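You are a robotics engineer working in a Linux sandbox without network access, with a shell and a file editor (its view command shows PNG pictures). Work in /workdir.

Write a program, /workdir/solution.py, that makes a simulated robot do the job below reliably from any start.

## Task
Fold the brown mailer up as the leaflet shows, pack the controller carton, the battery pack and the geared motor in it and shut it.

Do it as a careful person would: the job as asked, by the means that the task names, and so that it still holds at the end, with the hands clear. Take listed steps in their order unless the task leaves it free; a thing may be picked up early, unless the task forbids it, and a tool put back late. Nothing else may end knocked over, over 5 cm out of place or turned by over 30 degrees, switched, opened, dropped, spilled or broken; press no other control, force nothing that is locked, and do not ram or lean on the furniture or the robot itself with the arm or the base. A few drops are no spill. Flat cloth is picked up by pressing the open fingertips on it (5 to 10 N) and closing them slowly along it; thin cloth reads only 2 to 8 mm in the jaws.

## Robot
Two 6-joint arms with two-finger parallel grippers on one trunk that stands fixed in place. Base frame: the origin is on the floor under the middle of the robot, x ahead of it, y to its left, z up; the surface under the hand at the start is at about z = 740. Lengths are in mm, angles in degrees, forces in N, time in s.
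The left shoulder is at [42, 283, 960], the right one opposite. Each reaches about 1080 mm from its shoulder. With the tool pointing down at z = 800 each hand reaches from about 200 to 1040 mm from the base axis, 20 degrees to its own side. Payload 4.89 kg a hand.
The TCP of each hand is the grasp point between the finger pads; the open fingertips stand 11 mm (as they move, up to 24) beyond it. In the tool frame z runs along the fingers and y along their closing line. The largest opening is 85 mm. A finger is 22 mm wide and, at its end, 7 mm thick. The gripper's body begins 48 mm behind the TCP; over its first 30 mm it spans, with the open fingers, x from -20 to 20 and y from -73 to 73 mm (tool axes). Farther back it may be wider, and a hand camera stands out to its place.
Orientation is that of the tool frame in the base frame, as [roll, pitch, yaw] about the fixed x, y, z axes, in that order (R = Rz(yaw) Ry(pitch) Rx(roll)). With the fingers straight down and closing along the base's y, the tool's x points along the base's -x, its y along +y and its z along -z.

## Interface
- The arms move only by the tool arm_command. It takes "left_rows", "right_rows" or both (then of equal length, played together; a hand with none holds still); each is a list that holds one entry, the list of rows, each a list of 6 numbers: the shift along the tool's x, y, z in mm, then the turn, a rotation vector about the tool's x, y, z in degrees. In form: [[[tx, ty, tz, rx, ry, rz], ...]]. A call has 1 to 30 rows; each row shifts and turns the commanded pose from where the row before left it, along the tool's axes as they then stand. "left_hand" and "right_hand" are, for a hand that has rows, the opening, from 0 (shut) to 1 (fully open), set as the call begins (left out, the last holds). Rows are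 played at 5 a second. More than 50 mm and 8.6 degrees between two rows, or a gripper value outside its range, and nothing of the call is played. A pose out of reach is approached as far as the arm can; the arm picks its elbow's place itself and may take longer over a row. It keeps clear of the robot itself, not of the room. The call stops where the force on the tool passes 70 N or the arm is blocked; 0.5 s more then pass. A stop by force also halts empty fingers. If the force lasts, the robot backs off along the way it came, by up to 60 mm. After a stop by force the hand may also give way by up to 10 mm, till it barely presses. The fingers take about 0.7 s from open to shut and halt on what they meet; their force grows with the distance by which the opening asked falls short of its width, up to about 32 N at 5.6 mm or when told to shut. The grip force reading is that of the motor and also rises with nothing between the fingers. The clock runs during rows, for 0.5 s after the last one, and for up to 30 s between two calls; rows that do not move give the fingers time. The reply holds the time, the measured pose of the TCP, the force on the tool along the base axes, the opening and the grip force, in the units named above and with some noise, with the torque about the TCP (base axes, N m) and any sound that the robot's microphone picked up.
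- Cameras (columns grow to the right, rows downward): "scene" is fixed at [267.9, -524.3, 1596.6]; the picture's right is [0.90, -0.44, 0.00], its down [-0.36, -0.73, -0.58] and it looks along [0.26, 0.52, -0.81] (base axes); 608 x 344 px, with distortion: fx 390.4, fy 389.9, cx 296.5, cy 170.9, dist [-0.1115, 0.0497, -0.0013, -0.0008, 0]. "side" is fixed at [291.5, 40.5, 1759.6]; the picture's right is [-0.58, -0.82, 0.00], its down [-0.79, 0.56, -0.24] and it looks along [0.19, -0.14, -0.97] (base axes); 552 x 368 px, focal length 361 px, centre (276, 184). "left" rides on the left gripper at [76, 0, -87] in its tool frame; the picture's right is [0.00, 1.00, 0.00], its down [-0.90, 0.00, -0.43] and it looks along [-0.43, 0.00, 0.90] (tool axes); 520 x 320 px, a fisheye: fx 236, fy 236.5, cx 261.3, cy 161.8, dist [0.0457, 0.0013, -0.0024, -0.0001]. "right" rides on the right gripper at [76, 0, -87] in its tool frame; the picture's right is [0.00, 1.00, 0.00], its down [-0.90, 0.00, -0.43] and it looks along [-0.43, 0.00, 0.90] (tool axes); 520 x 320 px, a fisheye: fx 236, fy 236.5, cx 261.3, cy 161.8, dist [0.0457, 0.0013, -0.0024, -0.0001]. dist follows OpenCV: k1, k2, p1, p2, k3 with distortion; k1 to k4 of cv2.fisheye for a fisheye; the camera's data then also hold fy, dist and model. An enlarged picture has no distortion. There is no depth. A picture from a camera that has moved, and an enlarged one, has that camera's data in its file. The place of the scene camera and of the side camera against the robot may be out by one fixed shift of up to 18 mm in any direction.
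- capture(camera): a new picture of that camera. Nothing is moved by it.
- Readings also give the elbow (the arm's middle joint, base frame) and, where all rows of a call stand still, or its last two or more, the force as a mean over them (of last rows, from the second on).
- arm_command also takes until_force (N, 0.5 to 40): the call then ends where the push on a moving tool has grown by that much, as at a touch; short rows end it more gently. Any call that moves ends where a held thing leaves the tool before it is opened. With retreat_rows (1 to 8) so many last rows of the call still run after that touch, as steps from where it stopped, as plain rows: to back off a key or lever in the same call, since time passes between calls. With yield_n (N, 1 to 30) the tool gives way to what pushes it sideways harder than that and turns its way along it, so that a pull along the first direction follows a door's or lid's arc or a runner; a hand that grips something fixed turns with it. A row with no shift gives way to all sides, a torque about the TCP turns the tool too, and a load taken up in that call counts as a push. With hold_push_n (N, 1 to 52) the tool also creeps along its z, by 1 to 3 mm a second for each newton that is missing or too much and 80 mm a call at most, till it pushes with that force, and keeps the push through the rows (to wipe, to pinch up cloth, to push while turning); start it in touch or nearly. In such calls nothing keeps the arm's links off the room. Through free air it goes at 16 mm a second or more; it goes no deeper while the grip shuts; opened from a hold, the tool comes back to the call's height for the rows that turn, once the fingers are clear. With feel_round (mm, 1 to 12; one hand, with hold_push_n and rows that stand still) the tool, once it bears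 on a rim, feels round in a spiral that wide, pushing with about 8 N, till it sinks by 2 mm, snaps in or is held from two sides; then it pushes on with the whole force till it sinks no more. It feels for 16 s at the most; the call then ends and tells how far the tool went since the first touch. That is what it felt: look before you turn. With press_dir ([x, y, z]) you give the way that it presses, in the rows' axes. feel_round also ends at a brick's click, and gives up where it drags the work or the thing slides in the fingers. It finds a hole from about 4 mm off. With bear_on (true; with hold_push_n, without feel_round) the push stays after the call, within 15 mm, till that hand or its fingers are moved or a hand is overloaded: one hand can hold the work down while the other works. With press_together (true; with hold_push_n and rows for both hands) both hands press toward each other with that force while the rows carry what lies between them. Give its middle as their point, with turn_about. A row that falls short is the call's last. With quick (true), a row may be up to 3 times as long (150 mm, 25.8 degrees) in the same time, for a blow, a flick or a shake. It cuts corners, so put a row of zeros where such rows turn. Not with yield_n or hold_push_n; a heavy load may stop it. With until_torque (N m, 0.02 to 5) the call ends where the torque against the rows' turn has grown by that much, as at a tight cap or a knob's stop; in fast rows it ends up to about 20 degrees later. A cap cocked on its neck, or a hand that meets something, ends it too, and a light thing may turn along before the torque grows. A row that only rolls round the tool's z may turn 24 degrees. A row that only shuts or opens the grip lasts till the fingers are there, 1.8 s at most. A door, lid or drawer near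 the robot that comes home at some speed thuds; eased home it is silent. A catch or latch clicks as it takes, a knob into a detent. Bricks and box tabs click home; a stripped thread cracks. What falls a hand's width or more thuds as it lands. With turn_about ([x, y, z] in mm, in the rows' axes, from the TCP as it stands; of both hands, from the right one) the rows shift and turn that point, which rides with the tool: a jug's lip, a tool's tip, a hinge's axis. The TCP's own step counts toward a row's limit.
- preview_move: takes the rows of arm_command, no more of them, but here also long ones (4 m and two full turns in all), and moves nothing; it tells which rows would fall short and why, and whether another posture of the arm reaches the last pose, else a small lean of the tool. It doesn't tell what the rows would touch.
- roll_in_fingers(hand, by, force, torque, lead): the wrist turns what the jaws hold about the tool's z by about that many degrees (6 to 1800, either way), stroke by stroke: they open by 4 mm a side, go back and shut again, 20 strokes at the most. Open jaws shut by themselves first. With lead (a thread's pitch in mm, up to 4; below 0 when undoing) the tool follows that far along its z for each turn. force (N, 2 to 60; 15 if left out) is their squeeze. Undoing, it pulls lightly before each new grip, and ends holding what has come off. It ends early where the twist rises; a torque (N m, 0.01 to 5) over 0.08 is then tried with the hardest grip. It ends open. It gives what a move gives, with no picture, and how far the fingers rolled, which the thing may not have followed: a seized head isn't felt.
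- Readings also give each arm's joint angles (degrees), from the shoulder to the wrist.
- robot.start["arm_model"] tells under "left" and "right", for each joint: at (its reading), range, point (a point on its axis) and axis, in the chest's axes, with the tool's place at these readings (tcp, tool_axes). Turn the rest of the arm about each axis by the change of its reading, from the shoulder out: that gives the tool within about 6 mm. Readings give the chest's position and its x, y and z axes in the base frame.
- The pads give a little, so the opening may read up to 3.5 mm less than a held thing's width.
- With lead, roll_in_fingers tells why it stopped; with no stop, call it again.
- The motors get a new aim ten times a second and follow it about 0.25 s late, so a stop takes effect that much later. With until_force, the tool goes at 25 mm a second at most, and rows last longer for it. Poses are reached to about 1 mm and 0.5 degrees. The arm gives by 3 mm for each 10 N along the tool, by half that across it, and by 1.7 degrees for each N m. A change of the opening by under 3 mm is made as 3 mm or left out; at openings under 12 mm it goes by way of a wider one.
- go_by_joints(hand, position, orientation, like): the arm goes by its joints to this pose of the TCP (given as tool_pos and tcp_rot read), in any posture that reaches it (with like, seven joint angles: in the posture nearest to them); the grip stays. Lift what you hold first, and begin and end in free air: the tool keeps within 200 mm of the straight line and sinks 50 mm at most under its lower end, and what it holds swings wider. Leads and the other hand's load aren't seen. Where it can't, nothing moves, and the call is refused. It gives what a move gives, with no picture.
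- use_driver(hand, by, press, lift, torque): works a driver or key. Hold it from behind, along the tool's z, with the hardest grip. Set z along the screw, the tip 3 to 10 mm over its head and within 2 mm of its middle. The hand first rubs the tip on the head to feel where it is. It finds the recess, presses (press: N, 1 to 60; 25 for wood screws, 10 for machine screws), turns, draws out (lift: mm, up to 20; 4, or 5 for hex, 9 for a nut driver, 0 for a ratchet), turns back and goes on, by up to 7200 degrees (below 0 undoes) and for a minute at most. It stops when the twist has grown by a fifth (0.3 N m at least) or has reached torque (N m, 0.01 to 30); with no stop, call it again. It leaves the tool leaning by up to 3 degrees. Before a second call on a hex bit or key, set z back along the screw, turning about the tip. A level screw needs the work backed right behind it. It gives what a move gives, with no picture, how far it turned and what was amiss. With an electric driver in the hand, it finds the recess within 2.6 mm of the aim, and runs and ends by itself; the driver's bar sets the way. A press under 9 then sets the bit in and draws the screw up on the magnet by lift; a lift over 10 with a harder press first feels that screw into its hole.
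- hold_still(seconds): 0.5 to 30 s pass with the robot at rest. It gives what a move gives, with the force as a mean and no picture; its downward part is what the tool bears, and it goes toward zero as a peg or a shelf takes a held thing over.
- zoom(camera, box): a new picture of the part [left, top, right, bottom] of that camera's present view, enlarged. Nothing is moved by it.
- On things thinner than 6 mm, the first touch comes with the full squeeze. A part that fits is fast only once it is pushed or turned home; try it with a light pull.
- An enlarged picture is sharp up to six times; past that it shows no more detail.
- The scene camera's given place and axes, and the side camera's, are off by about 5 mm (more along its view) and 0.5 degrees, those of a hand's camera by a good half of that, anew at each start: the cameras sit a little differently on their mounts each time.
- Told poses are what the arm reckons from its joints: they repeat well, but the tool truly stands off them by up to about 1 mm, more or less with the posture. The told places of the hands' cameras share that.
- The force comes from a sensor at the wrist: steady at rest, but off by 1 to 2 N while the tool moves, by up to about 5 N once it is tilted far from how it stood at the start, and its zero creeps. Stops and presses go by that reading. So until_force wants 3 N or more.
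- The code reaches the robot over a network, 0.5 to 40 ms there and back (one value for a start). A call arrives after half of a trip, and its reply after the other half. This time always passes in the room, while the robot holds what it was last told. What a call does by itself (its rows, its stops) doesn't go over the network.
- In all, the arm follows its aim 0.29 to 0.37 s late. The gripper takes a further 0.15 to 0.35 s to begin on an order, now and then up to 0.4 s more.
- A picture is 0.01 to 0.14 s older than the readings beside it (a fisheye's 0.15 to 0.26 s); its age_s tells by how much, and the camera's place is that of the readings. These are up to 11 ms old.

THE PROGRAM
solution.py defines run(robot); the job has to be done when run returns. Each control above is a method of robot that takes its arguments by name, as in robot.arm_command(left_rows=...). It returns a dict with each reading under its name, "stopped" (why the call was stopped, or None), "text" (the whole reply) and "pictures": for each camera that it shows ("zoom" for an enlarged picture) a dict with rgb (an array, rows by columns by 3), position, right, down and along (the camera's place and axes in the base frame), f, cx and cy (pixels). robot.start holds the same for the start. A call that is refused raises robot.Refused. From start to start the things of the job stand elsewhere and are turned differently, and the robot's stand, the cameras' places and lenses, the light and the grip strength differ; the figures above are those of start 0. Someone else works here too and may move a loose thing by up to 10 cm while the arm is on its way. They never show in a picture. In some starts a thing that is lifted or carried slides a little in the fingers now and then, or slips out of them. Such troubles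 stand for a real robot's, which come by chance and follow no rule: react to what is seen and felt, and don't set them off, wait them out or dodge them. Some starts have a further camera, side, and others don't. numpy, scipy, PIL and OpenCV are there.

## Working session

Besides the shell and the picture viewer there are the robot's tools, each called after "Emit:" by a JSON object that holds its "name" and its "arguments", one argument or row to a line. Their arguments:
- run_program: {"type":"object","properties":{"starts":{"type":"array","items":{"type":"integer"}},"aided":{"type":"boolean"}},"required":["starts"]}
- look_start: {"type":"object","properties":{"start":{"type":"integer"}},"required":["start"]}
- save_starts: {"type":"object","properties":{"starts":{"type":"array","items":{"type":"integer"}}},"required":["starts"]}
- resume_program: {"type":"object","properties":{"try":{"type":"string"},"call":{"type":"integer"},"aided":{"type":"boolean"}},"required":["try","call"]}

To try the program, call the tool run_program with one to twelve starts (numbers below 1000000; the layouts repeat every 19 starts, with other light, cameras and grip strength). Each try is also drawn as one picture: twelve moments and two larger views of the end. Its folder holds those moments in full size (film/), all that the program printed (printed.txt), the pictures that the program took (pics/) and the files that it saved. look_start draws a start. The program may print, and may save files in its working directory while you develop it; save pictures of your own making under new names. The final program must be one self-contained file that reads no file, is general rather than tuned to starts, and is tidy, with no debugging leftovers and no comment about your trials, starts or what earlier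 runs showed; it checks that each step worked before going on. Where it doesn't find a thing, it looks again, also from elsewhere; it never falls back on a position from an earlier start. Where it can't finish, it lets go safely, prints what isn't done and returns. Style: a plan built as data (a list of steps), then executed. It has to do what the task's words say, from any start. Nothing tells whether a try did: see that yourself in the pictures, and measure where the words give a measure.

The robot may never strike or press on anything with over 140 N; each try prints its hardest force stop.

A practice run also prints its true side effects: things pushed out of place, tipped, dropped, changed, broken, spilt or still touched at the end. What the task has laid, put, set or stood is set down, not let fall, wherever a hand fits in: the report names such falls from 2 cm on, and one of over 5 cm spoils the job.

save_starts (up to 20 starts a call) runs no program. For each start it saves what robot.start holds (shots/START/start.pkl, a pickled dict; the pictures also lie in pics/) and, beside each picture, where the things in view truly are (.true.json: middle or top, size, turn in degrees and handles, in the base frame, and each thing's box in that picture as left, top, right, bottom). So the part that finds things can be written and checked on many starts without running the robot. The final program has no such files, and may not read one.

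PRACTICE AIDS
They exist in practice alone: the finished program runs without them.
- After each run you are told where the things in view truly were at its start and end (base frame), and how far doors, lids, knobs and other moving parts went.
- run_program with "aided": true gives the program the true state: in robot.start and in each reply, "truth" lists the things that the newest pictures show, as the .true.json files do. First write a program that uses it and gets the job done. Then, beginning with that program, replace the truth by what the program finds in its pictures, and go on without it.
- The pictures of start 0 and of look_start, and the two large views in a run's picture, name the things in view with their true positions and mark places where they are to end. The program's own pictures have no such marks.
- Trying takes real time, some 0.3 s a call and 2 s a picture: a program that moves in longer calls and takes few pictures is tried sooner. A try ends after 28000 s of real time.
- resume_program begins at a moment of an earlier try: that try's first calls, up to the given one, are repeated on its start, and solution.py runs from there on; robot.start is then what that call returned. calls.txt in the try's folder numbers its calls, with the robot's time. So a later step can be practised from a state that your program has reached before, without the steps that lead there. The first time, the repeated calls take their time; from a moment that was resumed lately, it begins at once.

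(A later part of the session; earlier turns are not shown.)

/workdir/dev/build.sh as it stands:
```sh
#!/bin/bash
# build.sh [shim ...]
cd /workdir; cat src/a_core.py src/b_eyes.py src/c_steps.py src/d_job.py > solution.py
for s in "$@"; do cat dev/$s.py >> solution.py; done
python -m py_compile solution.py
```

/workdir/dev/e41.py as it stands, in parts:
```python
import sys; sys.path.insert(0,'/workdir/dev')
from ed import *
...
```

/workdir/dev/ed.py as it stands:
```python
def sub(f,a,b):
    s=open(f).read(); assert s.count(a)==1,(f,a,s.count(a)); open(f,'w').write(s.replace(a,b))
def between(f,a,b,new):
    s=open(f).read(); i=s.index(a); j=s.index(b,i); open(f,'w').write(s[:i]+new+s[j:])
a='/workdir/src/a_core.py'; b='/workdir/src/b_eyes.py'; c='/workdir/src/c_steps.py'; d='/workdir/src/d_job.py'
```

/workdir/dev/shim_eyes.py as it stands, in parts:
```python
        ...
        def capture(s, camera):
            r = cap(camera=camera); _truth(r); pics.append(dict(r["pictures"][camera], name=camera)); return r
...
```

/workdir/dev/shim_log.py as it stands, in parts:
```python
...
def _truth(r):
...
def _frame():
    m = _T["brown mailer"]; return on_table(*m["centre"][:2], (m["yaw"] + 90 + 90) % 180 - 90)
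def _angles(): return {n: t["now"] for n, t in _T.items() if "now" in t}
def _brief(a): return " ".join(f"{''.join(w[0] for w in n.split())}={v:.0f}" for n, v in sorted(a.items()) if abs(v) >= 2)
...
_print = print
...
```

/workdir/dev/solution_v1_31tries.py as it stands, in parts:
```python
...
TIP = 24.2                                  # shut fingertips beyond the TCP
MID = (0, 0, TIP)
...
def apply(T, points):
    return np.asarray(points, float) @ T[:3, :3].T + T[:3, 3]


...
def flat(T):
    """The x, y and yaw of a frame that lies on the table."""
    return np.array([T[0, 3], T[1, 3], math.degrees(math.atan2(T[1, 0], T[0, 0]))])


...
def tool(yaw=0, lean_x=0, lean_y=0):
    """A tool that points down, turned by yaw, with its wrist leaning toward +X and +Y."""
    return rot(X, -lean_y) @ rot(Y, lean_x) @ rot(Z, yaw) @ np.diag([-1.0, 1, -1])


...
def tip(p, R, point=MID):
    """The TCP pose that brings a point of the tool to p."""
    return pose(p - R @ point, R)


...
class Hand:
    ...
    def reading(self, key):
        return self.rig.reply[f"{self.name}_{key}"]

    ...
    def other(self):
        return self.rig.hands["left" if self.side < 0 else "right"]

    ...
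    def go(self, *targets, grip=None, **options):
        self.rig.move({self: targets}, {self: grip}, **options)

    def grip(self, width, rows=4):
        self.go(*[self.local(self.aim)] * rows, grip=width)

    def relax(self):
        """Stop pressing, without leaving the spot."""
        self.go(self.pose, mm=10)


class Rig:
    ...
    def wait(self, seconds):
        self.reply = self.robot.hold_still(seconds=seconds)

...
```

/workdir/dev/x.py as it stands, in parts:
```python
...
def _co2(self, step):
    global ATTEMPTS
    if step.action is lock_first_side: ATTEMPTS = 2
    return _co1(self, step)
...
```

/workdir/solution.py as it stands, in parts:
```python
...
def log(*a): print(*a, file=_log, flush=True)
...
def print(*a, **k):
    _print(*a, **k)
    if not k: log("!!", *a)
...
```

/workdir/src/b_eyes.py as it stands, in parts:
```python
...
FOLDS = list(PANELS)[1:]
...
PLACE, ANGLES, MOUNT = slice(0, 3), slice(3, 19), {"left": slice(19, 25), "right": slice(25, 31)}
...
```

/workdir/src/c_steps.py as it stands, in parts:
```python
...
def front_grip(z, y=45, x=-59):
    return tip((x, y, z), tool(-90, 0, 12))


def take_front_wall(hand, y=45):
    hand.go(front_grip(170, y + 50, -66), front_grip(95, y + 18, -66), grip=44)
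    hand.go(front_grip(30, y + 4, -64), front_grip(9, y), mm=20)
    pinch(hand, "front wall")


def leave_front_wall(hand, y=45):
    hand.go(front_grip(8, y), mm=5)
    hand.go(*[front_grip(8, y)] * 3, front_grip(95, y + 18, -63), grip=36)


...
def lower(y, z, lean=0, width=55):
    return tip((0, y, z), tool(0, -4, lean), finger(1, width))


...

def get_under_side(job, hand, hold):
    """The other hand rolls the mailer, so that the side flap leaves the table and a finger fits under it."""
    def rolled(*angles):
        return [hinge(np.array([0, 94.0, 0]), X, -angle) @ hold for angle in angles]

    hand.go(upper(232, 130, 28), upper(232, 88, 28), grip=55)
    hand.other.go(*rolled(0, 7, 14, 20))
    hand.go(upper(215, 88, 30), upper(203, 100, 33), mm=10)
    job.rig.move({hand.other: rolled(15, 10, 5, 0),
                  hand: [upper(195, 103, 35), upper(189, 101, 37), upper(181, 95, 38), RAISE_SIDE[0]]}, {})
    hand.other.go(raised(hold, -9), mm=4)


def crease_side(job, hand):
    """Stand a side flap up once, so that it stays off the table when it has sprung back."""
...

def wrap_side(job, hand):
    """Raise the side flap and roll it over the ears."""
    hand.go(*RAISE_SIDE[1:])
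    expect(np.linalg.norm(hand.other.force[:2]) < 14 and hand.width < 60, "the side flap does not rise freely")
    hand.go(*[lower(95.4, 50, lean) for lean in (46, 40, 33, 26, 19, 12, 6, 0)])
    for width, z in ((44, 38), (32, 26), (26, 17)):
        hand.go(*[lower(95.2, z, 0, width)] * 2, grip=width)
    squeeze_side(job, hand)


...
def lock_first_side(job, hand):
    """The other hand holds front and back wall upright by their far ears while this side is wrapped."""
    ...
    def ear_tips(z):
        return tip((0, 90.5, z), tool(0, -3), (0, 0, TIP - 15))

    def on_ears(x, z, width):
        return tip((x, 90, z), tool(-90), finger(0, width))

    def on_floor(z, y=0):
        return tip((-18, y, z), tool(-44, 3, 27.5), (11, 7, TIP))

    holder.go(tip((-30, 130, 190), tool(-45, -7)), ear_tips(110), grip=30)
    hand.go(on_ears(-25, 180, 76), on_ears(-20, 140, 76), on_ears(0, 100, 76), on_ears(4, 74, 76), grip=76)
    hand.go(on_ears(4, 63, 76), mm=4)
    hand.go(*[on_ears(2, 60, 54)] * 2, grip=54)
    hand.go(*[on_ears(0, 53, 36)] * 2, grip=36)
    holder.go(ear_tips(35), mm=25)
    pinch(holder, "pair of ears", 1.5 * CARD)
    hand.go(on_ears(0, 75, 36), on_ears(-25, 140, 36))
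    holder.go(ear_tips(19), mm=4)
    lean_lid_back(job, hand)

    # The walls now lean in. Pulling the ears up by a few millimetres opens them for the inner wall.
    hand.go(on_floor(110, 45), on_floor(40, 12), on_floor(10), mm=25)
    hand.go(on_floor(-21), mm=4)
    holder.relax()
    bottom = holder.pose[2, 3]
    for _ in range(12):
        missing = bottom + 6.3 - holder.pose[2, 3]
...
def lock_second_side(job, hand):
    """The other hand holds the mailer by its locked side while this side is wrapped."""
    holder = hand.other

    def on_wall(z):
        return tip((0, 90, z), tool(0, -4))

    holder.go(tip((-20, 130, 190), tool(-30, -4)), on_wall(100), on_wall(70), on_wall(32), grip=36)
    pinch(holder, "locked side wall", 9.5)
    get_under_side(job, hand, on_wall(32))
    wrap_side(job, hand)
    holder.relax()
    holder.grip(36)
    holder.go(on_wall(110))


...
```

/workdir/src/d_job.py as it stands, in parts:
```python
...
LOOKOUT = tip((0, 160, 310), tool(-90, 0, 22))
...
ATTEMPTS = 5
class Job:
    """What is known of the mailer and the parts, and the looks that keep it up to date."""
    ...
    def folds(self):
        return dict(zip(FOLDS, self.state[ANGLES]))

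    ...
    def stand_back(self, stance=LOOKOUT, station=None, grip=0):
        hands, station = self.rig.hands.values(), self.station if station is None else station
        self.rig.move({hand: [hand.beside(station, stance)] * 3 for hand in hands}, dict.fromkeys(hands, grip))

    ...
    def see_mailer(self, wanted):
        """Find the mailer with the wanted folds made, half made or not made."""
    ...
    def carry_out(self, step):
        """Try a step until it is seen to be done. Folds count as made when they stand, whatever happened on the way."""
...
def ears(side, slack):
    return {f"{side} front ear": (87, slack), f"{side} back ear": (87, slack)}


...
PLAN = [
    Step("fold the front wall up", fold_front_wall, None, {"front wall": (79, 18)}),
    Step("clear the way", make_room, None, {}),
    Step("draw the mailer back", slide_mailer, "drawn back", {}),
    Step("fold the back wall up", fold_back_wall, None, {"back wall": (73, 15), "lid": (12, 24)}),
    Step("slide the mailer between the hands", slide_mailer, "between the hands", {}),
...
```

```bash
cd /workdir && for r in 082_start731011 067_start30; do echo "## $r"; awk '/== lock the left/,/== press the left/' runs/$r/log.txt | cut -c1-170 | sed 's/lock_first_side/lfs/; s/squeeze_side/sq/; s/wrap_side/wr/' | grep -v '^!!' | sed -n '9p;14,50p' | sed -E 's/ l\([^)]*\) e\S+ F\S+ w0.0//'; done
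```

```text
## 082_start731011
322 lfs:750 L(-25,91,140) w36.4 | l=5
337 lfs:755 L(-15,-11,16) w0.0 r(2,90,15) e1,-1,11 F-5,0,28 w3.2 | lbe=88 @2,-1,-1 t0
340 lfs:756 L(-15,-10,5) e0,1,20 F-10,5,55 w0.0 r(2,90,15) e1,-1,11 F-2,0,26 w3.2 |  @2,-1,-1 t0
341 lfs:757 R(2,90,15) w3.2 |  @2,-1,-1 t0
342 lfs:763 R(2,90,15) e-0,1,-4 F6,-2,-6 w3.2 |  @2,-1,-1 t0
343 lfs:763 R(1,90,16) e-0,1,-7 F5,-1,-12 w3.2 |  @2,-1,-1 t0
344 lfs:763 R(1,90,20) e-0,1,-7 F6,-2,-14 w3.2 | bw=87 fw=87 lbe=85 @2,-1,-1 t0
344 lfs:763 R(1,90,21) e-1,1,-8 F7,-2,-15 w3.2 |  @2,-1,-1 t0
345 lfs:763 R(1,90,21) e-1,1,-8 F6,-1,-15 w3.2 |  @2,-1,-1 t0
346 lfs:764 R(1,90,21) w3.2 |  @2,-1,-1 t0
350 lfs:765 L(-9,200,170) w0.0 | 
352 lfs:767 L(1,256,47) w55.6 | 
354 lfs:768 L(1,194,70) w55.6 | low=53
356 wr:670 L(1,84,81) F0,3,-1 w55.6 | lbe=90 lfe=90 liw=14 low=90 lwt=25 @1,-2,0 t0
358 wr:672 L(1,67,51) w55.6 | liw=10 lwt=98 @1,-2,0 t0
359 wr:674 L(1,73,39) w44.8 | liw=28
360 wr:674 L(1,79,27) w32.0 r(1,90,21) F-2,-2,7 w2.9 | liw=50
362 wr:674 L(1,81,18) w26.5 | liw=61
364 sq:686 L(1,90,19) e1,0,3 F1,0,10 w9.2 | liw=110 lwt=70
365 sq:692 L(1,90,19) e1,0,16 F-4,5,40 w9.2 | 
366 sq:692 L(1,90,18) e1,-0,19 F-7,6,50 w9.2 | liw=100 lwt=80 @2,0,-1 t0 heard: click, click
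367 sq:697 L(2,90,18) w9.2 |  @2,0,-1 t0
369 sq:698 L(2,90,19) w30.1 | 
370 sq:699 L(1,90,93) w30.1 | 
372 lfs:770 R(1,91,21) w30.1 | rbe=86 rfe=87
373 lfs:771 R(1,91,111) w30.1 | 
377 stand_back:1180 L(4,160,310) w0.0 R(-3,161,310) w0.0 | 
   seen [436.5  18.6   0.8] bw=86 fw=88 lbe=87 lfe=87 liw=86 low=91 lwt=93 l=-26 rbe=88 rfe=86 row=5 ERR [-0.5  0.6 -0.2] liw=-12 lwt=12
## 067_start30
312 lfs:719 L(-25,90,140) w35.3 | l=-0
326 lfs:724 L(-15,-11,16) w0.0 r(2,90,14) e1,-0,11 F-4,0,26 w3.1 | lbe=88 @2,-0,-1 t0
328 lfs:725 L(-14,-11,5) e1,1,21 F-10,2,54 w0.0 r(2,90,14) e1,-0,11 F-1,1,24 w3.1 |  @2,-0,-1 t0
329 lfs:726 R(2,91,14) F3,-0,0 w3.1 |  @2,-0,-1 t0
330 lfs:732 R(2,91,16) e0,0,-2 F4,-1,-1 w3.1 |  @2,-0,-1 t0
331 lfs:732 R(2,91,20) e-0,1,-3 w3.1 | bw=88 fw=87 lbe=85 @2,-0,-1 t0
332 lfs:732 R(1,91,20) e-0,1,-3 F4,-0,-3 w3.1 |  @2,-0,-1 t0
333 lfs:733 R(1,92,21) w3.1 |  @2,-0,-1 t0
336 lfs:734 L(-9,200,170) w0.0 |  @2,-0,-1 t0
338 lfs:736 L(1,255,48) w54.9 |  @2,-0,-1 t0
340 lfs:737 L(1,194,70) w54.9 | low=53 @2,-0,-1 t0
342 wr:640 L(1,84,82) F-0,4,2 w54.9 | lbe=90 lfe=90 liw=14 low=90 lwt=25
344 wr:642 L(1,67,52) e1,-1,2 w54.9 | liw=10 lwt=98
346 wr:644 L(1,73,39) w44.3 | liw=28 @2,-0,-1 t0
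348 wr:644 L(2,79,28) e1,-0,2 w31.9 | liw=50 @2,-0,-1 t0
349 wr:644 L(1,81,19) e1,-1,2 w26.4 | liw=61 @2,-0,-1 t0
352 sq:656 L(1,89,19) e1,-1,3 F-1,1,6 w21.1 | liw=81 lwt=86 rbe=84 rfe=84 @2,5,-1 t0
354 sq:656 L(1,89,21) w19.2 | liw=88 lwt=80 @2,4,-1 t1
356 sq:656 L(1,89,22) w9.3 | liw=109 lwt=71 rbe=88 rfe=88 @2,-0,-1 t1
358 sq:662 L(1,89,19) e1,-1,12 F-7,5,30 w9.6 | liw=99 lwt=82 @2,-0,-1 t0 heard: click, click
359 sq:667 L(2,89,19) w9.6 |  @2,-1,-1 t0
361 sq:668 L(1,89,20) w30.4 |  @2,-1,-1 t0
362 sq:669 L(1,90,93) w30.4 |  @2,-1,-1 t0
364 lfs:739 R(1,92,20) w30.1 | rbe=85 @2,-1,-1 t0
365 lfs:740 R(0,91,110) w30.1 |  @2,-1,-1 t0
369 stand_back:1069 L(0,160,310) w0.0 R(-0,161,310) w0.0 |  @2,-1,-1 t0
   seen [446.5   5.9  -1. ] bw=86 fw=88 lbe=87 lfe=87 liw=86 low=90 lwt=93 l=-27 rbe=87 rfe=87 row=5 ERR [ 0.5 -0.1 -0. ] liw=-11 lwt=11
== press the left tabs home
```

```bash
cd /workdir && cat > dev/lfs.py <<'EOF'
import re,sys,glob
for d in sorted(sum((glob.glob('/workdir/runs/'+p+'*') for p in sys.argv[1:]),[])):
    try: L=open(d+'/log.txt').read().split('\n')
    except: continue
    A={}; rows=[]; on=False
    for l in L:
        if '|' in l:
            for k,v in re.findall(r' (\w+)=(-?\d+)',l.split('|')[1]): A[k]=int(v)
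        if l.startswith('== lock the left'): on=True; continue
        if on and (l.startswith('==') or ' seen ' in l): break
        if on: rows.append((l,dict(A)))
    if not rows: continue
    def R(l):
        m=re.search(r'[Rr]\((\S+),(\S+),(\S+)\)( e\S+)?( F\S+)? w(\S+)',l); 
        return (m.group(3)+'/'+(m.group(5).split(',')[-1] if m.group(5) else '0')) if m else '-'
    lf=[(l,a) for l,a in rows if 'lock_first' in l]
    f=lambda a:f"{a.get('fw')},{a.get('bw')}"
    try:
        iw=max(i for i,(l,a) in enumerate(rows) if 'lock_first' in l and i<min(j for j,(m,_) in enumerate(rows) if 'wrap_side' in m))
        lifts=[x for x in rows[:iw] if 'lock_first' in x[0] and ' R(' in x[0]]
        wr=[x for x in rows if 'wrap_side' in x[0]]
        sq=[x for x in rows if 'squeeze_side' in x[0]]
        print(d.split('/')[-1][4:].ljust(12),'pinch',R(lf[6][0]),f(lf[6][1]),'press',R(lf[8][0]),f(lf[8][1]),'lift',R(lifts[-2][0]),f(lifts[-2][1]),'wr',f(wr[0][1]),'lwt',wr[1][1].get('lwt'),'sq',len(sq),'click' if any('click' in l for l,_ in sq) else '', 'end',sq[-1][1].get('low'),sq[-1][1].get('lwt'))
    except Exception as e: print(d,e)
EOF
python dev/lfs.py 063 064 067 068 082; sed -n '/^def lock_first_side/,/^def lock_second/p' runs/064_start25/solution.py | diff - <(sed -n '/^def lock_first_side/,/^def lock_second/p' src/c_steps.py)
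```

```text
/workdir/runs/063_start20 list index out of range
/workdir/runs/063_start21 list index out of range
/workdir/runs/063_start23 list index out of range
/workdir/runs/063_start24 list index out of range
/workdir/runs/064_start19 list index out of range
/workdir/runs/064_start22 list index out of range
/workdir/runs/064_start25 list index out of range
/workdir/runs/064_start26 list index out of range
/workdir/runs/064_start28 list index out of range
/workdir/runs/064_start29 list index out of range
/workdir/runs/064_start37 list index out of range
/workdir/runs/064_start39 list index out of range
start30      pinch 20/0 88,90 press 15/28 92,92 lift 20/-3 87,88 wr 87,88 lwt 98 sq 7 click end 90 82
start32      pinch 20/0 88,87 press 16/31 92,91 lift 21/-11 86,86 wr 86,86 lwt 97 sq 6 click end 90 82
start33      pinch 20/0 90,89 press 16/31 92,92 lift 22/-20 86,86 wr 86,86 lwt 98 sq 6 click end 90 81
start36      pinch 20/0 90,89 press 12/20 92,92 lift 19/0 85,85 wr 85,85 lwt 94 sq 5 click end 90 81
start37      pinch 20/0 89,90 press 16/30 92,92 lift 22/-21 87,88 wr 87,88 lwt 99 sq 5 click end 90 80
start39      pinch 20/0 90,88 press 14/26 92,92 lift 20/0 86,86 wr 86,86 lwt 96 sq 5 click end 90 81
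start48      pinch 20/0 90,87 press 18/33 90,89 lift 23/-21 87,86 wr 87,86 lwt 92 sq 6 click end 90 82
start731004  pinch 20/0 90,87 press 18/35 92,87 lift 24/-24 86,84 wr 86,82 lwt 66 sq 7  end 51 40
start731011  pinch 20/0 89,87 press 15/29 92,91 lift 21/-15 87,87 wr 87,87 lwt 98 sq 6 click end 90 80
```

```bash
cd /workdir && grep capture runs/081_start731011/calls.txt | awk '{print $1,$2}' | tr '\n' ';'; echo; awk '$1>=168 && $1<=222 {printf "%s %s %s; ", $1,$2,substr($4,1,4)}' runs/081_start731011/calls.txt; echo; ls runs/081_start731011/film runs/081_start731011/pics | tr '\n' ' ' | cut -c1-900
```

```text
3 3.3;4 3.4;7 6.7;8 6.8;11 11.3;12 11.3;32 47.6;33 47.6;36 54.5;46 74.0;47 74.1;50 80.2;64 101.3;65 101.3;74 115.9;75 116.0;108 177.8;109 177.8;118 192.5;119 192.6;136 235.4;137 235.5;154 278.7;155 278.7;171 310.5;172 310.5;213 380.3;214 380.4;242 434.3;243 434.4;293 528.5;294 528.6;336 605.8;337 605.8;377 674.5;378 674.5;
168 305.1 arm_; 169 309.4 arm_; 170 310.5 hold; 171 310.5 capt; 172 310.5 capt; 173 314.4 arm_; 174 317.1 arm_; 175 318.3 arm_; 176 320.2 arm_; 177 321.2 arm_; 178 322.7 arm_; 179 324.7 arm_; 180 325.9 arm_; 181 327.4 arm_; 182 330.8 arm_; 183 332.7 arm_; 184 335.2 hold; 185 336.7 arm_; 186 339.7 arm_; 187 341.9 arm_; 188 343.0 arm_; 189 343.8 arm_; 190 344.9 arm_; 191 345.7 arm_; 192 346.6 arm_; 193 347.8 arm_; 194 351.5 arm_; 195 353.1 arm_; 196 355.1 arm_; 197 356.8 arm_; 198 359.0 arm_; 199 360.7 arm_; 200 362.4 arm_; 201 363.4 arm_; 202 365.3 arm_; 203 366.7 arm_; 204 367.6 arm_; 205 368.4 arm_; 206 369.6 arm_; 207 371.5 arm_; 208 372.5 arm_; 209 374.6 arm_; 210 375.8 arm_; 211 379.3 arm_; 212 380.3 hold; 213 380.3 capt; 214 380.4 capt; 215 384.1 arm_; 216 386.7 arm_; 217 388.6 arm_; 218 389.7 arm_; 219 390.7 arm_; 220 392.2 arm_; 221 394.2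 arm_; 222 395.4 arm_; 
runs/081_start731011/film: 00_0s.png 01_22s.png 02_60s.png 03_86s.png 04_112s.png 05_160s.png 06_204s.png 07_289s.png 08_359s.png 09_446s.png 10_616s.png 11_676s.png  runs/081_start731011/pics: 000_left.json 000_left.png 000_right.json 000_right.png 000_scene.json 000_scene.png 000_side.json 000_side.png 003_left.json 003_left.png 004_right.json 004_right.png 008_left.json 008_left.png 009_right.json 009_right.png 013_left.json 013_left.png 014_right.json 014_right.png 040_left.json 040_left.png 041_right.json 041_right.png 045_left.json 045_left.png 058_left.json 058_left.png 059_right.json 059_right.png 063_left.json 063_left.png 080_left.json 080_left.png 081_right.json 081_right.png 092_left.json 092_left.png 093_right.json 093_right.png 133_left.json 133_left.png 134_right.json 134_right.png 145_left.json 145_left.png 146_right.json 146_right.png 166_left.json 166_left.png 167_right
```

```bash
cd /workdir && cat > dev/x.py <<'EOF'


def run(robot):
    job = Job(robot); rig = job.rig; _truth(robot.start)
    for cam in ("scene", "side", "left", "right"): _truth(robot.capture(camera=cam))
    rig.frame = _frame(); L, R = rig.hands.values()
    _print("state", {k: round(v, 1) for k, v in _angles().items() if "wall" in k or "ear" in k}, apply(R.pose, MID), R.force, R.width, R.reading("grip_force"))
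    for z in (15, 11):
        R.go(tip((0, 90.5, z), tool(0, -3), (0, 0, TIP - 15)), mm=4)
        for cam in ("scene", "side"): _truth(robot.capture(camera=cam))
        _print(z, {k: round(v, 1) for k, v in _angles().items() if k in ("front wall", "back wall")}, apply(R.pose, MID), R.force, R.width)
EOF
dev/build.sh shim_log x
```

```text
(no output)
```

Emit:
{"name": "resume_program", "arguments": {
  "try": "081_start731011",
  "call": 181,
  "aided": true
}}

```text
start 731011: the program ran to its end; ended at 330 s after 10 calls; force stops 0; side effects: kit mailer right front ear is still touched; kit mailer lid is still touched; kit mailer right dust is still touched; kit mailer right back ear is still touched; kit mailer right side is still touched; picture: runs/083_start731011/film.png
truly, at the start (base frame, mm): brown mailer middle [405.0, 19.0, 741.0], turned -122.0 degrees; controller carton middle [357.0, -307.0, 749.0], turned 88.0 degrees; brown mailer inside top [408.0, 16.0, 743.0], turned -122.0 degrees; battery pack middle [468.0, 294.0, 749.0], turned -126.0 degrees; geared motor middle [611.0, 153.0, 749.0], turned -133.0 degrees; brown mailer left inner wall middle [511.0, 185.0, 741.0], turned to 0.0 degrees (shut 90.0, open 0.0); brown mailer left wall top middle [492.0, 155.0, 741.0], turned to 0.0 degrees (shut 90.0, open 0.0); brown mailer right lid wing middle [501.0, -169.0, 741.0], turned to 0.0 degrees (shut 90.0, open 0.0); brown mailer lid middle [558.0, -79.0, 741.0], turned to -0.0 degrees (shut 90.0, open 0.0); brown mailer tuck flap middle [631.0, -125.0, 741.0], turned to -0.0 degrees (shut 90.0, open 0.0); brown mailer left outer wall middle [473.0, 125.0, 741.0], turned to -0.0 degrees (shut 90.0, open 0.0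); brown mailer right back ear middle [419.0, -128.0, 741.0], turned to 0.0 degrees (shut 90.0, open 0.0); brown mailer back wall middle [482.0, -31.0, 741.0], turned to -0.0 degrees (shut 90.0, open 0.0); brown mailer left front ear middle [391.0, 165.0, 741.0], turned to -0.0 degrees (shut 90.0, open 0.0); brown mailer left lid wing middle [616.0, 10.0, 741.0], turned to 0.0 degrees (shut 90.0, open 0.0); brown mailer left back ear middle [544.0, 68.0, 741.0], turned to 0.0 degrees (shut 90.0, open 0.0)
truly, at the end (base frame, mm): brown mailer middle [439.0, 17.0, 742.0], turned -89.0 degrees; controller carton middle [357.0, -307.0, 749.0], turned 88.0 degrees; brown mailer inside top [443.0, 17.0, 743.0], turned -89.0 degrees; battery pack middle [519.0, 355.0, 749.0], turned -128.0 degrees; geared motor middle [639.0, 305.0, 749.0], turned -135.0 degrees; brown mailer right back ear middle [472.0, -72.0, 772.0], turned to 90.8 degrees (shut 90.0, open 0.0); brown mailer right front ear middle [409.0, -73.0, 772.0], turned to 90.7 degrees (shut 90.0, open 0.0); brown mailer right outer wall middle [441.0, -109.0, 745.0], turned to 6.0 degrees (shut 90.0, open 0.0); brown mailer right wall top middle [441.0, -145.0, 748.0], turned to 0.7 degrees (shut 90.0, open 0.0); brown mailer left lid wing middle [488.0, 123.0, 865.0], turned to -0.3 degrees (shut 90.0, open 0.0); brown mailer back wall middle [497.0, 18.0, 774.0], turned to 92.3 degrees (shut 90.0, open 0.0); brown mailer front wall middle [381.0, 16.0, 774.0], turned to 92.3 degrees (shut 90.0, open 0.0); brown mailer right inner wall middle [442.0, -180.0, 753.0], turned to 0.3 degrees (shut 90.0, open 0.0); brown mailer right lid wing middle [491.0, -89.0, 864.0], turned to -0.2 degrees (shut 90.0, open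 0.0); brown mailer tuck flap middle [479.0, 17.0, 949.0], turned to 1.5 degrees (shut 90.0, open 0.0); brown mailer left inner wall middle [437.0, 187.0, 812.0], turned to 1.2 degrees (shut 90.0, open 0.0)
truly, parts that move: brown mailer left inner wall turns from 90 (shut) to 0 (open) degrees: 0 at the start, 0 to 7.2 on the way, 1.2 at the end; brown mailer left wall top turns from 90 (shut) to 0 (open) degrees: 0 at the start, 0 to 8.1 on the way, 1.2 at the end; brown mailer right lid wing turns from 90 (shut) to 0 (open) degrees: 0 at the start, -0.2 to 0.1 on the way, -0.2 at the end; brown mailer lid turns from 90 (shut) to 0 (open) degrees: -0 at the start, -0.2 to 22.6 on the way, 2.6 at the end; brown mailer tuck flap turns from 90 (shut) to 0 (open) degrees: -0 at the start, -31.7 to 89.6 on the way, 1.5 at the end; brown mailer left outer wall turns from 90 (shut) to 0 (open) degrees: -0 at the start, -0.2 to 87.2 on the way, 41.2 at the end; brown mailer right back ear turns from 90 (shut) to 0 (open) degrees: 0 at the start, -1.2 to 146.3 on the way, 90.8 at the end; brown mailer back wall turns from 90 (shut) to 0 (open) degrees: -0 at the start, -0.2 to 136.5 on the way, 92.3 at the end
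state {'right front ear': 90.6, 'right back ear': 90.6, 'right outer wall': 6.0, 'right wall top': 0.7, 'front wall': 92.3, 'back wall': 87.4, 'right inner wall': 0.3, 'left inner wall': 1.3} [-1.2 89.3 18.6] [-7.7  0.8 34.4] 3.2 38.1
15 {'front wall': 92.3, 'back wall': 92.3} [ 0.5 89.1  7.4] [-12.6   1.5  53.5] 3.2
11 {'front wall': 92.3, 'back wall': 92.3} [ 1.3 89.2  3.9] [-10.6  -0.3  55.2] 3.2
```

```bash
cd /workdir && cat > dev/e42.py <<'EOF'
import sys; sys.path.insert(0,'/workdir/dev')
from ed import *
sub(c,'''    holder.go(ear_tips(19), mm=4)
''','''    # Press till the ears slip in the jaws: then both of them rest on the floor.
    for z in (19, 16, 13, 10):
        holder.go(ear_tips(z), mm=4)
        if apply(holder.pose, MID)[2] < 14.5:
            break
''')
sub(c,'''def wrap_side(job, hand):''','''def flatten_side(job, hand):
    """Stroke a side flap flat that has sprung open again and curls over the ears."""
    def at(y, z):
        return tip((3, y, z), tool(0, -4))

    take_front_wall(hand.other)
    hand.other.go(front_grip(-1), mm=4)
    hand.go(tip((-20, 110, 190), tool(-30, -4)), at(45, 130), at(45, 64), grip=0)
    hand.go(at(105, 62), at(135, 45), at(165, 30), at(188, 12), at(190, -2), mm=12)
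    job.rig.wait(6)
    hand.go(at(188, 12), at(160, 40), at(120, 90), at(120, 150))
    leave_front_wall(hand.other)


def wrap_side(job, hand):''')
EOF
python dev/e42.py; cat > dev/x.py <<'EOF'


def _at(robot, done):
    job = Job(robot); rig = job.rig; _truth(robot.start)
    for step in PLAN:
        job.expected.update(step.folds)
        if step.name == done: break
    _shoot(robot)
    rig.frame = _frame(); job.state[:3] = flat(rig.frame); job.state[ANGLES] = [job.expected[f][0] for f in FOLDS]
    job.places = {"drawn back": rig.frame, "between the hands": rig.frame}
    return job
def _shoot(robot, tag=""):
    for cam in ("scene", "left"): _truth(robot.capture(camera=cam))
    if tag: _print(tag, _brief(_angles()))

def run(robot):
    job = _at(robot, "crease the left side"); L, R = job.rig.hands.values()
    flatten_side(job, L); job.stand_back(); _shoot(robot, "flattened")
    try: lock_first_side(job, L)
    except Trouble as t: print(t)
    _shoot(robot, "end")
EOF
dev/build.sh shim_log x
```

```text
(no output)
```

Emit:
{"name": "resume_program", "arguments": {
  "try": "081_start731004",
  "call": 202,
  "aided": true
}}

```text
start 731004: the program ran to its end; ended at 458 s after 58 calls; force stops 0; side effects: kit mailer right front ear is still touched; kit mailer right back ear is still touched; kit mailer left inner is still touched; picture: runs/084_start731004/film.png
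truly, at the start (base frame, mm): brown mailer middle [360.0, 31.0, 741.0], turned -108.0 degrees; controller carton middle [416.0, -311.0, 749.0], turned 142.0 degrees; brown mailer inside top [363.0, 30.0, 743.0], turned -108.0 degrees; battery pack middle [534.0, 186.0, 749.0], turned 161.0 degrees; geared motor middle [345.0, 326.0, 749.0], turned 52.0 degrees; brown mailer right lid wing middle [501.0, -125.0, 741.0], turned to 0.0 degrees (shut 90.0, open 0.0); brown mailer tuck flap middle [615.0, -49.0, 741.0], turned to -0.0 degrees (shut 90.0, open 0.0); leaflet middle [783.0, -31.0, 873.0], turned -92.0 degrees; brown mailer lid middle [533.0, -23.0, 741.0], turned to -0.0 degrees (shut 90.0, open 0.0); brown mailer right back ear middle [410.0, -107.0, 741.0], turned to 0.0 degrees (shut 90.0, open 0.0); brown mailer back wall middle [447.0, 4.0, 741.0], turned to -0.0 degrees (shut 90.0, open 0.0); brown mailer left lid wing middle [565.0, 78.0, 741.0], turned to 0.0 degrees (shut 90.0, open 0.0); brown mailer right outer wall middle [322.0, -89.0, 741.0], turned to -0.0 degrees (shut 90.0, open 0.0); brown mailer right wall top middle [311.0, -123.0, 741.0], turned to 0.0 degrees (shut 90.0, open 0.0); brown mailer left back ear middle [481.0, 115.0, 741.0], turned to 0.0 degrees (shut 90.0, open 0.0); brown mailer right inner wall middle [300.0, -157.0, 741.0], turned to 0.0 degrees (shut 90.0, open 0.0)
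truly, at the end (base frame, mm): brown mailer middle [434.0, 23.0, 742.0], turned -89.0 degrees; controller carton middle [416.0, -311.0, 749.0], turned 142.0 degrees; brown mailer inside top [438.0, 23.0, 743.0], turned -89.0 degrees; battery pack middle [520.0, 315.0, 749.0], turned 161.0 degrees; geared motor middle [345.0, 326.0, 749.0], turned 52.0 degrees; brown mailer left inner wall middle [433.0, 136.0, 799.0], turned to 46.3 degrees (shut 90.0, open 0.0); brown mailer left back ear middle [467.0, 116.0, 774.0], turned to 84.3 degrees (shut 90.0, open 0.0); brown mailer right front ear middle [401.0, -66.0, 774.0], turned to 92.6 degrees (shut 90.0, open 0.0); brown mailer right back ear middle [470.0, -65.0, 774.0], turned to 92.5 degrees (shut 90.0, open 0.0); brown mailer left outer wall middle [433.0, 142.0, 761.0], turned to 37.5 degrees (shut 90.0, open 0.0); brown mailer left front ear middle [398.0, 116.0, 774.0], turned to 82.4 degrees (shut 90.0, open 0.0); brown mailer left wall top middle [432.0, 167.0, 784.0], turned to 74.9 degrees (shut 90.0, open 0.0); brown mailer right outer wall middle [436.0, -103.0, 744.0], turned to 4.8 degrees (shut 90.0, open 0.0); brown mailer right wall top middle [437.0, -139.0, 747.0], turned to 0.7 degrees (shut 90.0, open 0.0); brown mailer front wall middle [373.0, 22.0, 774.0], turned to 86.3 degrees (shut 90.0, open 0.0); brown mailer back wall middle [495.0, 24.0, 774.0], turned to 87.2 degrees (shut 90.0, open 0.0)
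truly, parts that move: brown mailer right lid wing turns from 90 (shut) to 0 (open) degrees: 0 at the start, 0 to 0.1 on the way, 0 at the end; brown mailer tuck flap turns from 90 (shut) to 0 (open) degrees: -0 at the start, -32.5 to 89.6 on the way, 1 at the end; brown mailer lid turns from 90 (shut) to 0 (open) degrees: -0 at the start, -56.5 to 25 on the way, -29.8 at the end; brown mailer right back ear turns from 90 (shut) to 0 (open) degrees: 0 at the start, -1.2 to 147.6 on the way, 92.5 at the end; brown mailer back wall turns from 90 (shut) to 0 (open) degrees: -0 at the start, -0.2 to 136.6 on the way, 87.2 at the end; brown mailer left lid wing turns from 90 (shut) to 0 (open) degrees: 0 at the start, -0.8 to 0.1 on the way, -0.8 at the end; brown mailer right outer wall turns from 90 (shut) to 0 (open) degrees: -0 at the start, -0 to 18.5 on the way, 4.8 at the end; brown mailer right wall top turns from 90 (shut) to 0 (open) degrees: 0 at the start, 0 to 0.8 on the way, 0.7 at the end
flattened bw=70 fw=80 lbe=86 lfe=86 liw=17 low=11 lwt=11 l=-24 rbe=85 rfe=86 row=5
the side wall does not close over the ears
end bw=87 fw=86 lbe=84 lfe=82 liw=46 low=37 lwt=75 l=-30 rbe=92 rfe=93 row=5
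```

```bash
cd /workdir && cut -c1-170 runs/084*/log.txt | sed 's/lock_first_side/lfs/; s/squeeze_side/sq/; s/wrap_side/wr/; s/flatten_side/fl/' | sed -E 's/ [lr]\([^)]*\) e\S+ F\S+ w\S+//' | sed -n '5,9p;16,50p'
```

```text
365 fl:675 L(4,46,63) w0.0 | 
369 fl:676 L(4,190,3) e1,0,5 F-1,-2,14 w0.0 | liw=1 low=0 lwt=-0
378 fl:678 L(3,120,150) w0.0 | liw=17
379 leave_front_wall:501 R(-61,45,9) e-2,0,1 w2.9 |  @-2,-1,0 t0
381 leave_front_wall:502 R(-65,64,96) w36.0 | bw=70 fw=80 low=11 lwt=11 @-2,0,0 t0
396 lfs:762 R(-1,90,21) w30.0 |  @-2,0,0 t0
398 lfs:763 R(-1,90,21) w2.9 | rbe=90 rfe=90 @-2,0,0 t0
400 lfs:764 L(-24,91,139) w35.5 |  @-2,0,0 t0
401 lfs:767 R(0,90,19) e-1,-1,15 F-8,2,37 w3.1 |  @-2,0,0 t0
402 lfs:767 R(-0,89,18) e-1,-1,17 F-10,4,44 w3.1 | bw=92 @-2,0,0 t0
403 lfs:767 R(-0,89,18) e-1,-1,20 F-11,5,52 w3.1 |  @-2,0,0 t0
404 lfs:767 R(0,89,17) e-1,-1,22 F-12,6,56 w3.1 |  @-2,0,0 t0
408 lean_lid_back:738 L(-2,-13,152) e2,1,-1 w0.0 | 
410 lean_lid_back:739 L(127,-14,127) e2,1,-0 w0.0 | l=-56
414 lean_lid_back:741 L(6,-14,156) e2,1,-1 w0.0 | l=-30
417 lfs:773 L(-13,-10,14) e2,2,-2 w0.0 | 
419 lfs:774 L(-12,-9,5) e3,2,20 F-11,5,58 w0.0 | low=1
421 lfs:775 R(2,89,16) F5,0,-0 w3.1 | 
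422 lfs:781 R(2,89,16) e0,1,-4 F8,1,-6 w3.1 | 
422 lfs:781 R(1,90,17) e-0,1,-7 F8,0,-13 w2.9 | low=11
423 lfs:781 R(1,90,21) e-0,1,-7 F8,0,-15 w3.1 | bw=88 fw=88
424 lfs:781 R(1,90,22) e-1,1,-8 F7,0,-17 w3.1 | 
425 lfs:781 R(0,90,22) e-1,2,-8 F7,-0,-17 w3.1 | 
426 lfs:782 R(0,90,23) F4,0,1 w3.1 | 
431 lfs:783 L(-8,201,169) e2,0,-0 w0.0 |  @-2,0,0 t0
432 lfs:785 L(1,257,47) w55.2 |  @-2,0,0 t0
434 lfs:786 L(2,195,70) e2,1,-0 w55.2 |  @-2,0,0 t0
436 wr:684 L(2,86,82) e2,2,1 w55.9 | lbe=101 lfe=102 liw=69 low=44 lwt=53 rbe=92 rfe=92 @-2,-3,1 t0
439 wr:686 L(2,69,52) e3,0,2 F-1,4,5 w58.1 | lbe=109 lfe=110 low=54 lwt=50 @-2,-4,1 t0
440 wr:688 L(2,74,40) e2,1,1 F0,3,6 w48.7 | lbe=120 lfe=121 low=58 @-2,-4,1 t0
441 wr:688 L(3,79,36) e3,-1,9 F-4,-1,24 w41.3 | lbe=85 lfe=89 liw=65 low=52 lwt=54 @-2,-4,1 t0
443 wr:688 L(3,84,30) e3,1,12 F-5,9,34 w40.3 | lfe=84 liw=17 low=45 lwt=98 @-2,-4,1 t0
445 sq:700 L(3,89,29) e3,-1,11 F-3,1,31 w40.3 | lfe=82 liw=32 low=41 lwt=86 @-2,-4,0 t0
447 sq:700 L(3,90,29) e3,-0,7 F-1,3,20 w40.3 | liw=36 lwt=83 @-2,-4,0 t0
448 sq:700 L(3,90,29) e3,-0,5 F2,4,14 w40.3 |  @-2,-4,1 t0
450 sq:700 L(3,90,29) e3,0,3 F3,3,8 w40.3 |  @-2,-4,1 t0
452 sq:700 L(3,90,29) e3,0,7 F-0,4,18 w40.3 |  @-2,-4,1 t0
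454 sq:700 L(2,90,29) e2,-0,1 F1,3,4 w40.1 |  @-3,-4,1 t0
456 sq:700 L(2,90,28) e2,0,5 F-1,3,14 w40.1 |  @-3,-4,1 t0
458 sq:700 L(2,90,30) e2,1,1 w35.3 | liw=46 low=37 lwt=75 @-3,-3,1 t0
```

```bash
cd /workdir && cat > dev/e43.py <<'EOF'
import sys; sys.path.insert(0,'/workdir/dev')
from ed import *
sub(c,'''def flatten_side(job, hand):
    """Stroke a side flap flat that has sprung open again and curls over the ears."""''','''def has_sprung_open(job, hand):
    return job.attempt > 0 and job.folds[f"{hand.name} outer wall"] < 75


def flatten_side(job, hand):
    """Stroke a side flap flat again: once it has been wrapped and has sprung open, it curls over the ears."""''')
sub(c,'''    holder.go(tip((-30, 130, 190), tool(-45, -7)), ear_tips(110), grip=30)
''','''    if has_sprung_open(job, hand):
        flatten_side(job, hand)
        crease_side(job, hand)
        job.see_mailer({})
    holder.go(tip((-30, 130, 190), tool(-45, -7)), ear_tips(110), grip=30)
''')
sub(c,'''    holder.go(tip((-20, 130, 190), tool(-30, -4)), on_wall(100)''','''    if has_sprung_open(job, hand):
        flatten_side(job, hand)
        job.see_mailer({})
    holder.go(tip((-20, 130, 190), tool(-30, -4)), on_wall(100)''')
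EOF
python dev/e43.py; python - <<'EOF'
s=open('/workdir/dev/x.py').read()
open('/workdir/dev/shim_at.py','w').write(s[:s.index('def run')])
open('/workdir/dev/x.py','w').write('''

_sq = squeeze_side; _n = {"right": 0}
def squeeze_side(job, hand):
    if _n.get(hand.name) == 0:
        _n[hand.name] = 1
        hand.go(*[lower(94.6, 19, 0, 9.5)] * 6, grip=0); hand.relax(); hand.grip(30); hand.go(lower(94.6, 92, 0, 9.5)); return
    _sq(job, hand)
def run(robot):
    job = _at(robot, "crease the left side"); L, R = job.rig.hands.values()
    job.see_mailer(PLAN[8].folds)
    first = [1]
    def act(job, hand):
        if first: first.pop(); return
        lock_first_side(job, hand)
    for step in [PLAN[8]._replace(action=act)] + PLAN[9:12]:
        job.carry_out(step); _shoot(robot, step.name)
''')
EOF
dev/build.sh shim_log shim_eyes shim_at x
```

```text
(no output)
```

Emit:
{"name": "resume_program", "arguments": {
  "try": "081_start731004",
  "call": 202,
  "aided": true
}}

```text
start 731004: the program crashed; ended at 989 s after 363 calls; force stops 0; side effects: none; picture: runs/085_start731004/film.png
truly, at the start (base frame, mm): brown mailer middle [360.0, 31.0, 741.0], turned -108.0 degrees; controller carton middle [416.0, -311.0, 749.0], turned 142.0 degrees; brown mailer inside top [363.0, 30.0, 743.0], turned -108.0 degrees; battery pack middle [534.0, 186.0, 749.0], turned 161.0 degrees; geared motor middle [345.0, 326.0, 749.0], turned 52.0 degrees; brown mailer right lid wing middle [501.0, -125.0, 741.0], turned to 0.0 degrees (shut 90.0, open 0.0); brown mailer tuck flap middle [615.0, -49.0, 741.0], turned to -0.0 degrees (shut 90.0, open 0.0); leaflet middle [783.0, -31.0, 873.0], turned -92.0 degrees; brown mailer lid middle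 [533.0, -23.0, 741.0], turned to -0.0 degrees (shut 90.0, open 0.0); brown mailer right back ear middle [410.0, -107.0, 741.0], turned to 0.0 degrees (shut 90.0, open 0.0); brown mailer back wall middle [447.0, 4.0, 741.0], turned to -0.0 degrees (shut 90.0, open 0.0); brown mailer left lid wing middle [565.0, 78.0, 741.0], turned to 0.0 degrees (shut 90.0, open 0.0); brown mailer right outer wall middle [322.0, -89.0, 741.0], turned to -0.0 degrees (shut 90.0, open 0.0); brown mailer right wall top middle [311.0, -123.0, 741.0], turned to 0.0 degrees (shut 90.0, open 0.0); brown mailer left back ear middle [481.0, 115.0, 741.0], turned to 0.0 degrees (shut 90.0, open 0.0); brown mailer right inner wall middle [300.0, -157.0, 741.0], turned to 0.0 degrees (shut 90.0, open 0.0)
truly, at the end (base frame, mm): brown mailer middle [426.0, 19.0, 741.0], turned -84.0 degrees; controller carton middle [416.0, -311.0, 749.0], turned 142.0 degrees; brown mailer inside top [430.0, 20.0, 743.0], turned -84.0 degrees; battery pack middle [520.0, 315.0, 749.0], turned 161.0 degrees; geared motor middle [345.0, 326.0, 749.0], turned 52.0 degrees; brown mailer left lid wing middle [537.0, 138.0, 841.0], turned to -0.5 degrees (shut 90.0, open 0.0); brown mailer left inner wall middle [409.0, 174.0, 808.0], turned to 18.2 degrees (shut 90.0, open 0.0); brown mailer right lid wing middle [560.0, -73.0, 842.0], turned to 0.0 degrees (shut 90.0, open 0.0); brown mailer tuck flap middle [612.0, 40.0, 899.0], turned to 0.9 degrees (shut 90.0, open 0.0); brown mailer left wall top middle [409.0, 171.0, 773.0], turned to 42.9 degrees (shut 90.0, open 0.0); brown mailer lid middle [548.0, 33.0, 841.0], turned to -30.2 degrees (shut 90.0, open 0.0); brown mailer left back ear middle [460.0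, 115.0, 779.0], turned to 85.6 degrees (shut 90.0, open 0.0); brown mailer right front ear middle [399.0, -76.0, 777.0], turned to 86.6 degrees (shut 90.0, open 0.0); brown mailer right back ear middle [480.0, -68.0, 779.0], turned to 84.8 degrees (shut 90.0, open 0.0); brown mailer left front ear middle [378.0, 106.0, 777.0], turned to 86.0 degrees (shut 90.0, open 0.0); brown mailer right inner wall middle [448.0, -176.0, 755.0], turned to 0.5 degrees (shut 90.0, open 0.0)
truly, parts that move: brown mailer right lid wing turns from 90 (shut) to 0 (open) degrees: 0 at the start, 0 to 0 on the way, 0 at the end; brown mailer tuck flap turns from 90 (shut) to 0 (open) degrees: -0 at the start, -0 to 1 on the way, 0.9 at the end; brown mailer lid turns from 90 (shut) to 0 (open) degrees: -0 at the start, -55.5 to -0 on the way, -30.2 at the end; brown mailer right back ear turns from 90 (shut) to 0 (open) degrees: 0 at the start, 0 to 93.9 on the way, 84.8 at the end; brown mailer back wall turns from 90 (shut) to 0 (open) degrees: -0 at the start, -0 to 92.3 on the way, 71.6 at the end; brown mailer left lid wing turns from 90 (shut) to 0 (open) degrees: 0 at the start, -0.8 to 0 on the way, -0.5 at the end; brown mailer right outer wall turns from 90 (shut) to 0 (open) degrees: -0 at the start, -0 to 18.7 on the way, 6.7 at the end; brown mailer right wall top turns from 90 (shut) to 0 (open) degrees: 0 at the start, 0 to 1.4 on the way, 0.9 at the end
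lock the left side wall: the left outer wall stands at 64 degrees
lock the left side wall: the left wall top stands at 52 degrees
lock the left side wall: the left inner wall stands at 46 degrees
lock the left side wall: the back wall stands at 73 degrees
lock the left side wall: the side wall does not close over the ears
lock the left side wall: the left outer wall stands at 72 degrees
lock the left side wall: the left wall top stands at 47 degrees
lock the left side wall: the left inner wall stands at 46 degrees
lock the left side wall: the back wall stands at 72 degrees
lock the left side wall: the side wall does not close over the ears
lock the left side wall: the left outer wall stands at 39 degrees
lock the left side wall: the left wall top stands at 12 degrees
lock the left side wall: the left inner wall stands at 9 degrees
lock the left side wall: the back wall stands at 72 degrees
lock the left side wall: the side wall does not close over the ears
lock the left side wall: the left outer wall stands at 21 degrees
lock the left side wall: the left wall top stands at 47 degrees
lock the left side wall: the left inner wall stands at 37 degrees
lock the left side wall: the back wall stands at 72 degrees
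lock the left side wall: the side wall does not close over the ears
lock the left side wall: the left outer wall stands at 26 degrees
lock the left side wall: the left wall top stands at 32 degrees
lock the left side wall: the left inner wall stands at 30 degrees
lock the left side wall: the back wall stands at 72 degrees
Traceback (most recent call last):
  File "solution.py", line 1492, in run
    job.carry_out(step); _shoot(robot, step.name)
    ~~~~~~~~~~~~~^^^^^^
  File "solution.py", line 1416, in _co
    log("==", step.name); return _carry_out(self, step)
                                 ~~~~~~~~~~^^^^^^^^^^^^
  File "solution.py", line 1321, in carry_out
    raise Trouble(f"{ATTEMPTS} attempts have failed")
<run_path>.Trouble: 5 attempts have failed
```

```bash
cd /workdir && cut -c1-170 runs/085*/log.txt | sed 's/lock_first_side/lfs/; s/squeeze_side/sq/; s/wrap_side/wr/; s/flatten_side/fl/; s/get_under_side/gus/' | sed -E 's/ [lr]\([^)]*\) e\S+ F\S+ w\S+//' | grep -E ' (fl|gus|crease_side|wr):|seen| lfs:79[0-9]' | sed -n '2,26p'
```

```text
   seen [435.2  22.9   0.6] bw=73 fw=82 lbe=87 lfe=87 liw=46 llw=-3 low=64 lwt=52 l=-26 rbe=94 rfe=85 row=6 ERR [-1.8 -3.1  0.6] liw=-18 low=12 lwt=12 rbe=9
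376 fl:678 R(-60,45,9) e-2,0,10 F-5,3,25 w2.9 |  @-2,3,0 t0
379 fl:679 L(4,46,64) w0.0 |  @-1,3,0 t0
383 fl:680 L(4,191,3) e1,1,5 F-4,-3,14 w0.0 | liw=1 low=0 lwt=-1 @-1,4,0 t0
392 fl:682 L(4,121,150) w0.0 | liw=17 @-1,4,0 t0
403 gus:650 L(1,257,75) w55.7 |  @-2,2,0 t0
404 gus:651 R(-60,52,26) w2.9 | bw=68 row=18 @-1,-5,0 t19
406 gus:652 L(1,227,85) w55.7 |  @-1,-4,0 t19
407 gus:653 L(1,195,71) w55.7 R(-60,46,10) w2.9 | liw=29 low=30 lwt=19 row=6
409 gus:655 R(-60,46,10) e-1,1,10 F-2,2,22 w2.9 | 
410 crease_side:662 L(1,112,92) w55.7 | liw=50 low=44 lwt=35
415 crease_side:664 L(1,246,139) w55.7 | liw=28 lwt=18 @-1,2,0 t0
   seen [431.1  21.9   1.1] bw=66 fw=82 lbe=99 lfe=86 liw=14 llw=-2 low=29 lwt=13 l=-24 rbe=93 rfe=86 row=7 ERR [-1.9 -3.1  0.1] lbe=13 liw=-14 low=-15 lwt=-5 rbe=8
471 lfs:790 R(0,90,24) F5,1,2 w2.9 | bw=87 @2,1,-0 t0
475 lfs:791 L(-8,200,169) e2,0,-1 w0.0 | 
476 lfs:793 L(2,257,47) e2,1,-0 w54.7 | 
478 lfs:794 L(3,195,70) e3,1,-0 w54.7 | liw=36 low=22 lwt=23
480 wr:688 L(4,85,82) e3,1,1 w56.4 | lfe=92 liw=45 low=65 lwt=66 rfe=92 @1,-3,-0 t0
482 wr:690 L(4,68,52) e4,-0,1 F-0,1,5 w58.1 | lbe=89 lfe=89 liw=56 low=85 lwt=63 rbe=92 @1,-3,-0 t0
483 wr:692 L(4,72,41) e4,-1,3 F-1,-2,8 w47.3 | liw=81 lwt=55 @1,-2,-0 t0
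484 wr:692 L(4,78,31) e4,-2,5 F-1,-5,15 w37.9 | liw=87 low=88 lwt=66 rbe=89 rfe=89
486 wr:692 L(5,78,29) e4,-5,11 F-2,-13,26 w35.3 | liw=67 lwt=95
   seen [424.7  24.1   5.5] bw=72 fw=82 lbe=87 lfe=87 liw=46 llw=-3 low=72 lwt=47 l=-30 rbe=93 rfe=88 row=6 ERR [-2.5 -2.7  0.5] liw=8 low=22 lwt=-9 rbe=9
542 fl:678 R(-59,46,8) e-0,1,9 F-5,3,25 w2.9 |  @0,2,-1 t0
546 fl:679 L(2,45,65) w0.0 |  @0,2,-1 t0
```

```bash
cd /workdir && cat > dev/e44.py <<'EOF'
import sys; sys.path.insert(0,'/workdir/dev')
from ed import *
between(c,'def flatten_side','def wrap_side','''def uncurl_side(job, hand):
    """A side flap that has sprung open curls over the ears. Stroke it flat, and stand only its outer wall up again."""
    def at(y, z, lean=0):
        return tip((3, y, z), tool(0, -4, lean))

    take_front_wall(hand.other)
    hand.other.go(front_grip(-1), mm=4)
    hand.go(tip((-20, 110, 190), tool(-30, -4)), at(45, 130), at(45, 64), grip=0)
    hand.go(at(105, 62), at(135, 45), at(165, 30), at(188, 12), at(190, -2), mm=12)
    job.rig.wait(6)
    hand.go(at(215, 8), at(240, 20, 15), at(230, 14, 48), mm=20)
    hand.go(at(160, 12, 48), at(142, 22, 48), at(124, 40, 48), at(101, 50, 48), mm=12)
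    job.rig.wait(5)
    hand.go(at(124, 40, 48), at(190, 40, 48), at(230, 130, 25))
    leave_front_wall(hand.other)
    job.see_mailer({f"{hand.name} outer wall": (48, 15), f"{hand.name} wall top": (12, 15), f"{hand.name} inner wall": (18, 15)})


''')
sub(c,'''        flatten_side(job, hand)
        crease_side(job, hand)
        job.see_mailer({})
''','''        uncurl_side(job, hand)
''')
sub(c,'''        flatten_side(job, hand)
        job.see_mailer({})
''','''        uncurl_side(job, hand)
''')
sub('/workdir/dev/shim_at.py','''    _shoot(robot)
''','''    for h in rig.hands.values(): h.aim[:3, :3] = (h.mirror @ LOOKOUT @ h.mirror)[:3, :3]
    _shoot(robot)
''')
sub('/workdir/dev/x.py','''    first = [1]
''','''    first = [1]
    global ATTEMPTS; ATTEMPTS = 2
''')
sub('/workdir/dev/x.py','''        job.carry_out(step); _shoot(robot, step.name)''','''        try: job.carry_out(step); _shoot(robot, step.name)
        except Trouble: return''')
EOF
python dev/e44.py; cat > dev/sh.sh <<'EOF'
#!/bin/bash
cut -c1-170 /workdir/runs/$1*/log.txt | sed 's/lock_first_side/lfs/; s/lock_second_side/lss/; s/squeeze_side/sq/; s/wrap_side/wr/; s/uncurl_side/un/; s/get_under_side/gus/' | sed -E 's/ [lr]\([^)]*\) e\S+ F\S+ w\S+//' | grep -E "$2"
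EOF
chmod +x dev/sh.sh; dev/build.sh shim_log shim_eyes shim_at x
```

```text
(no output)
```

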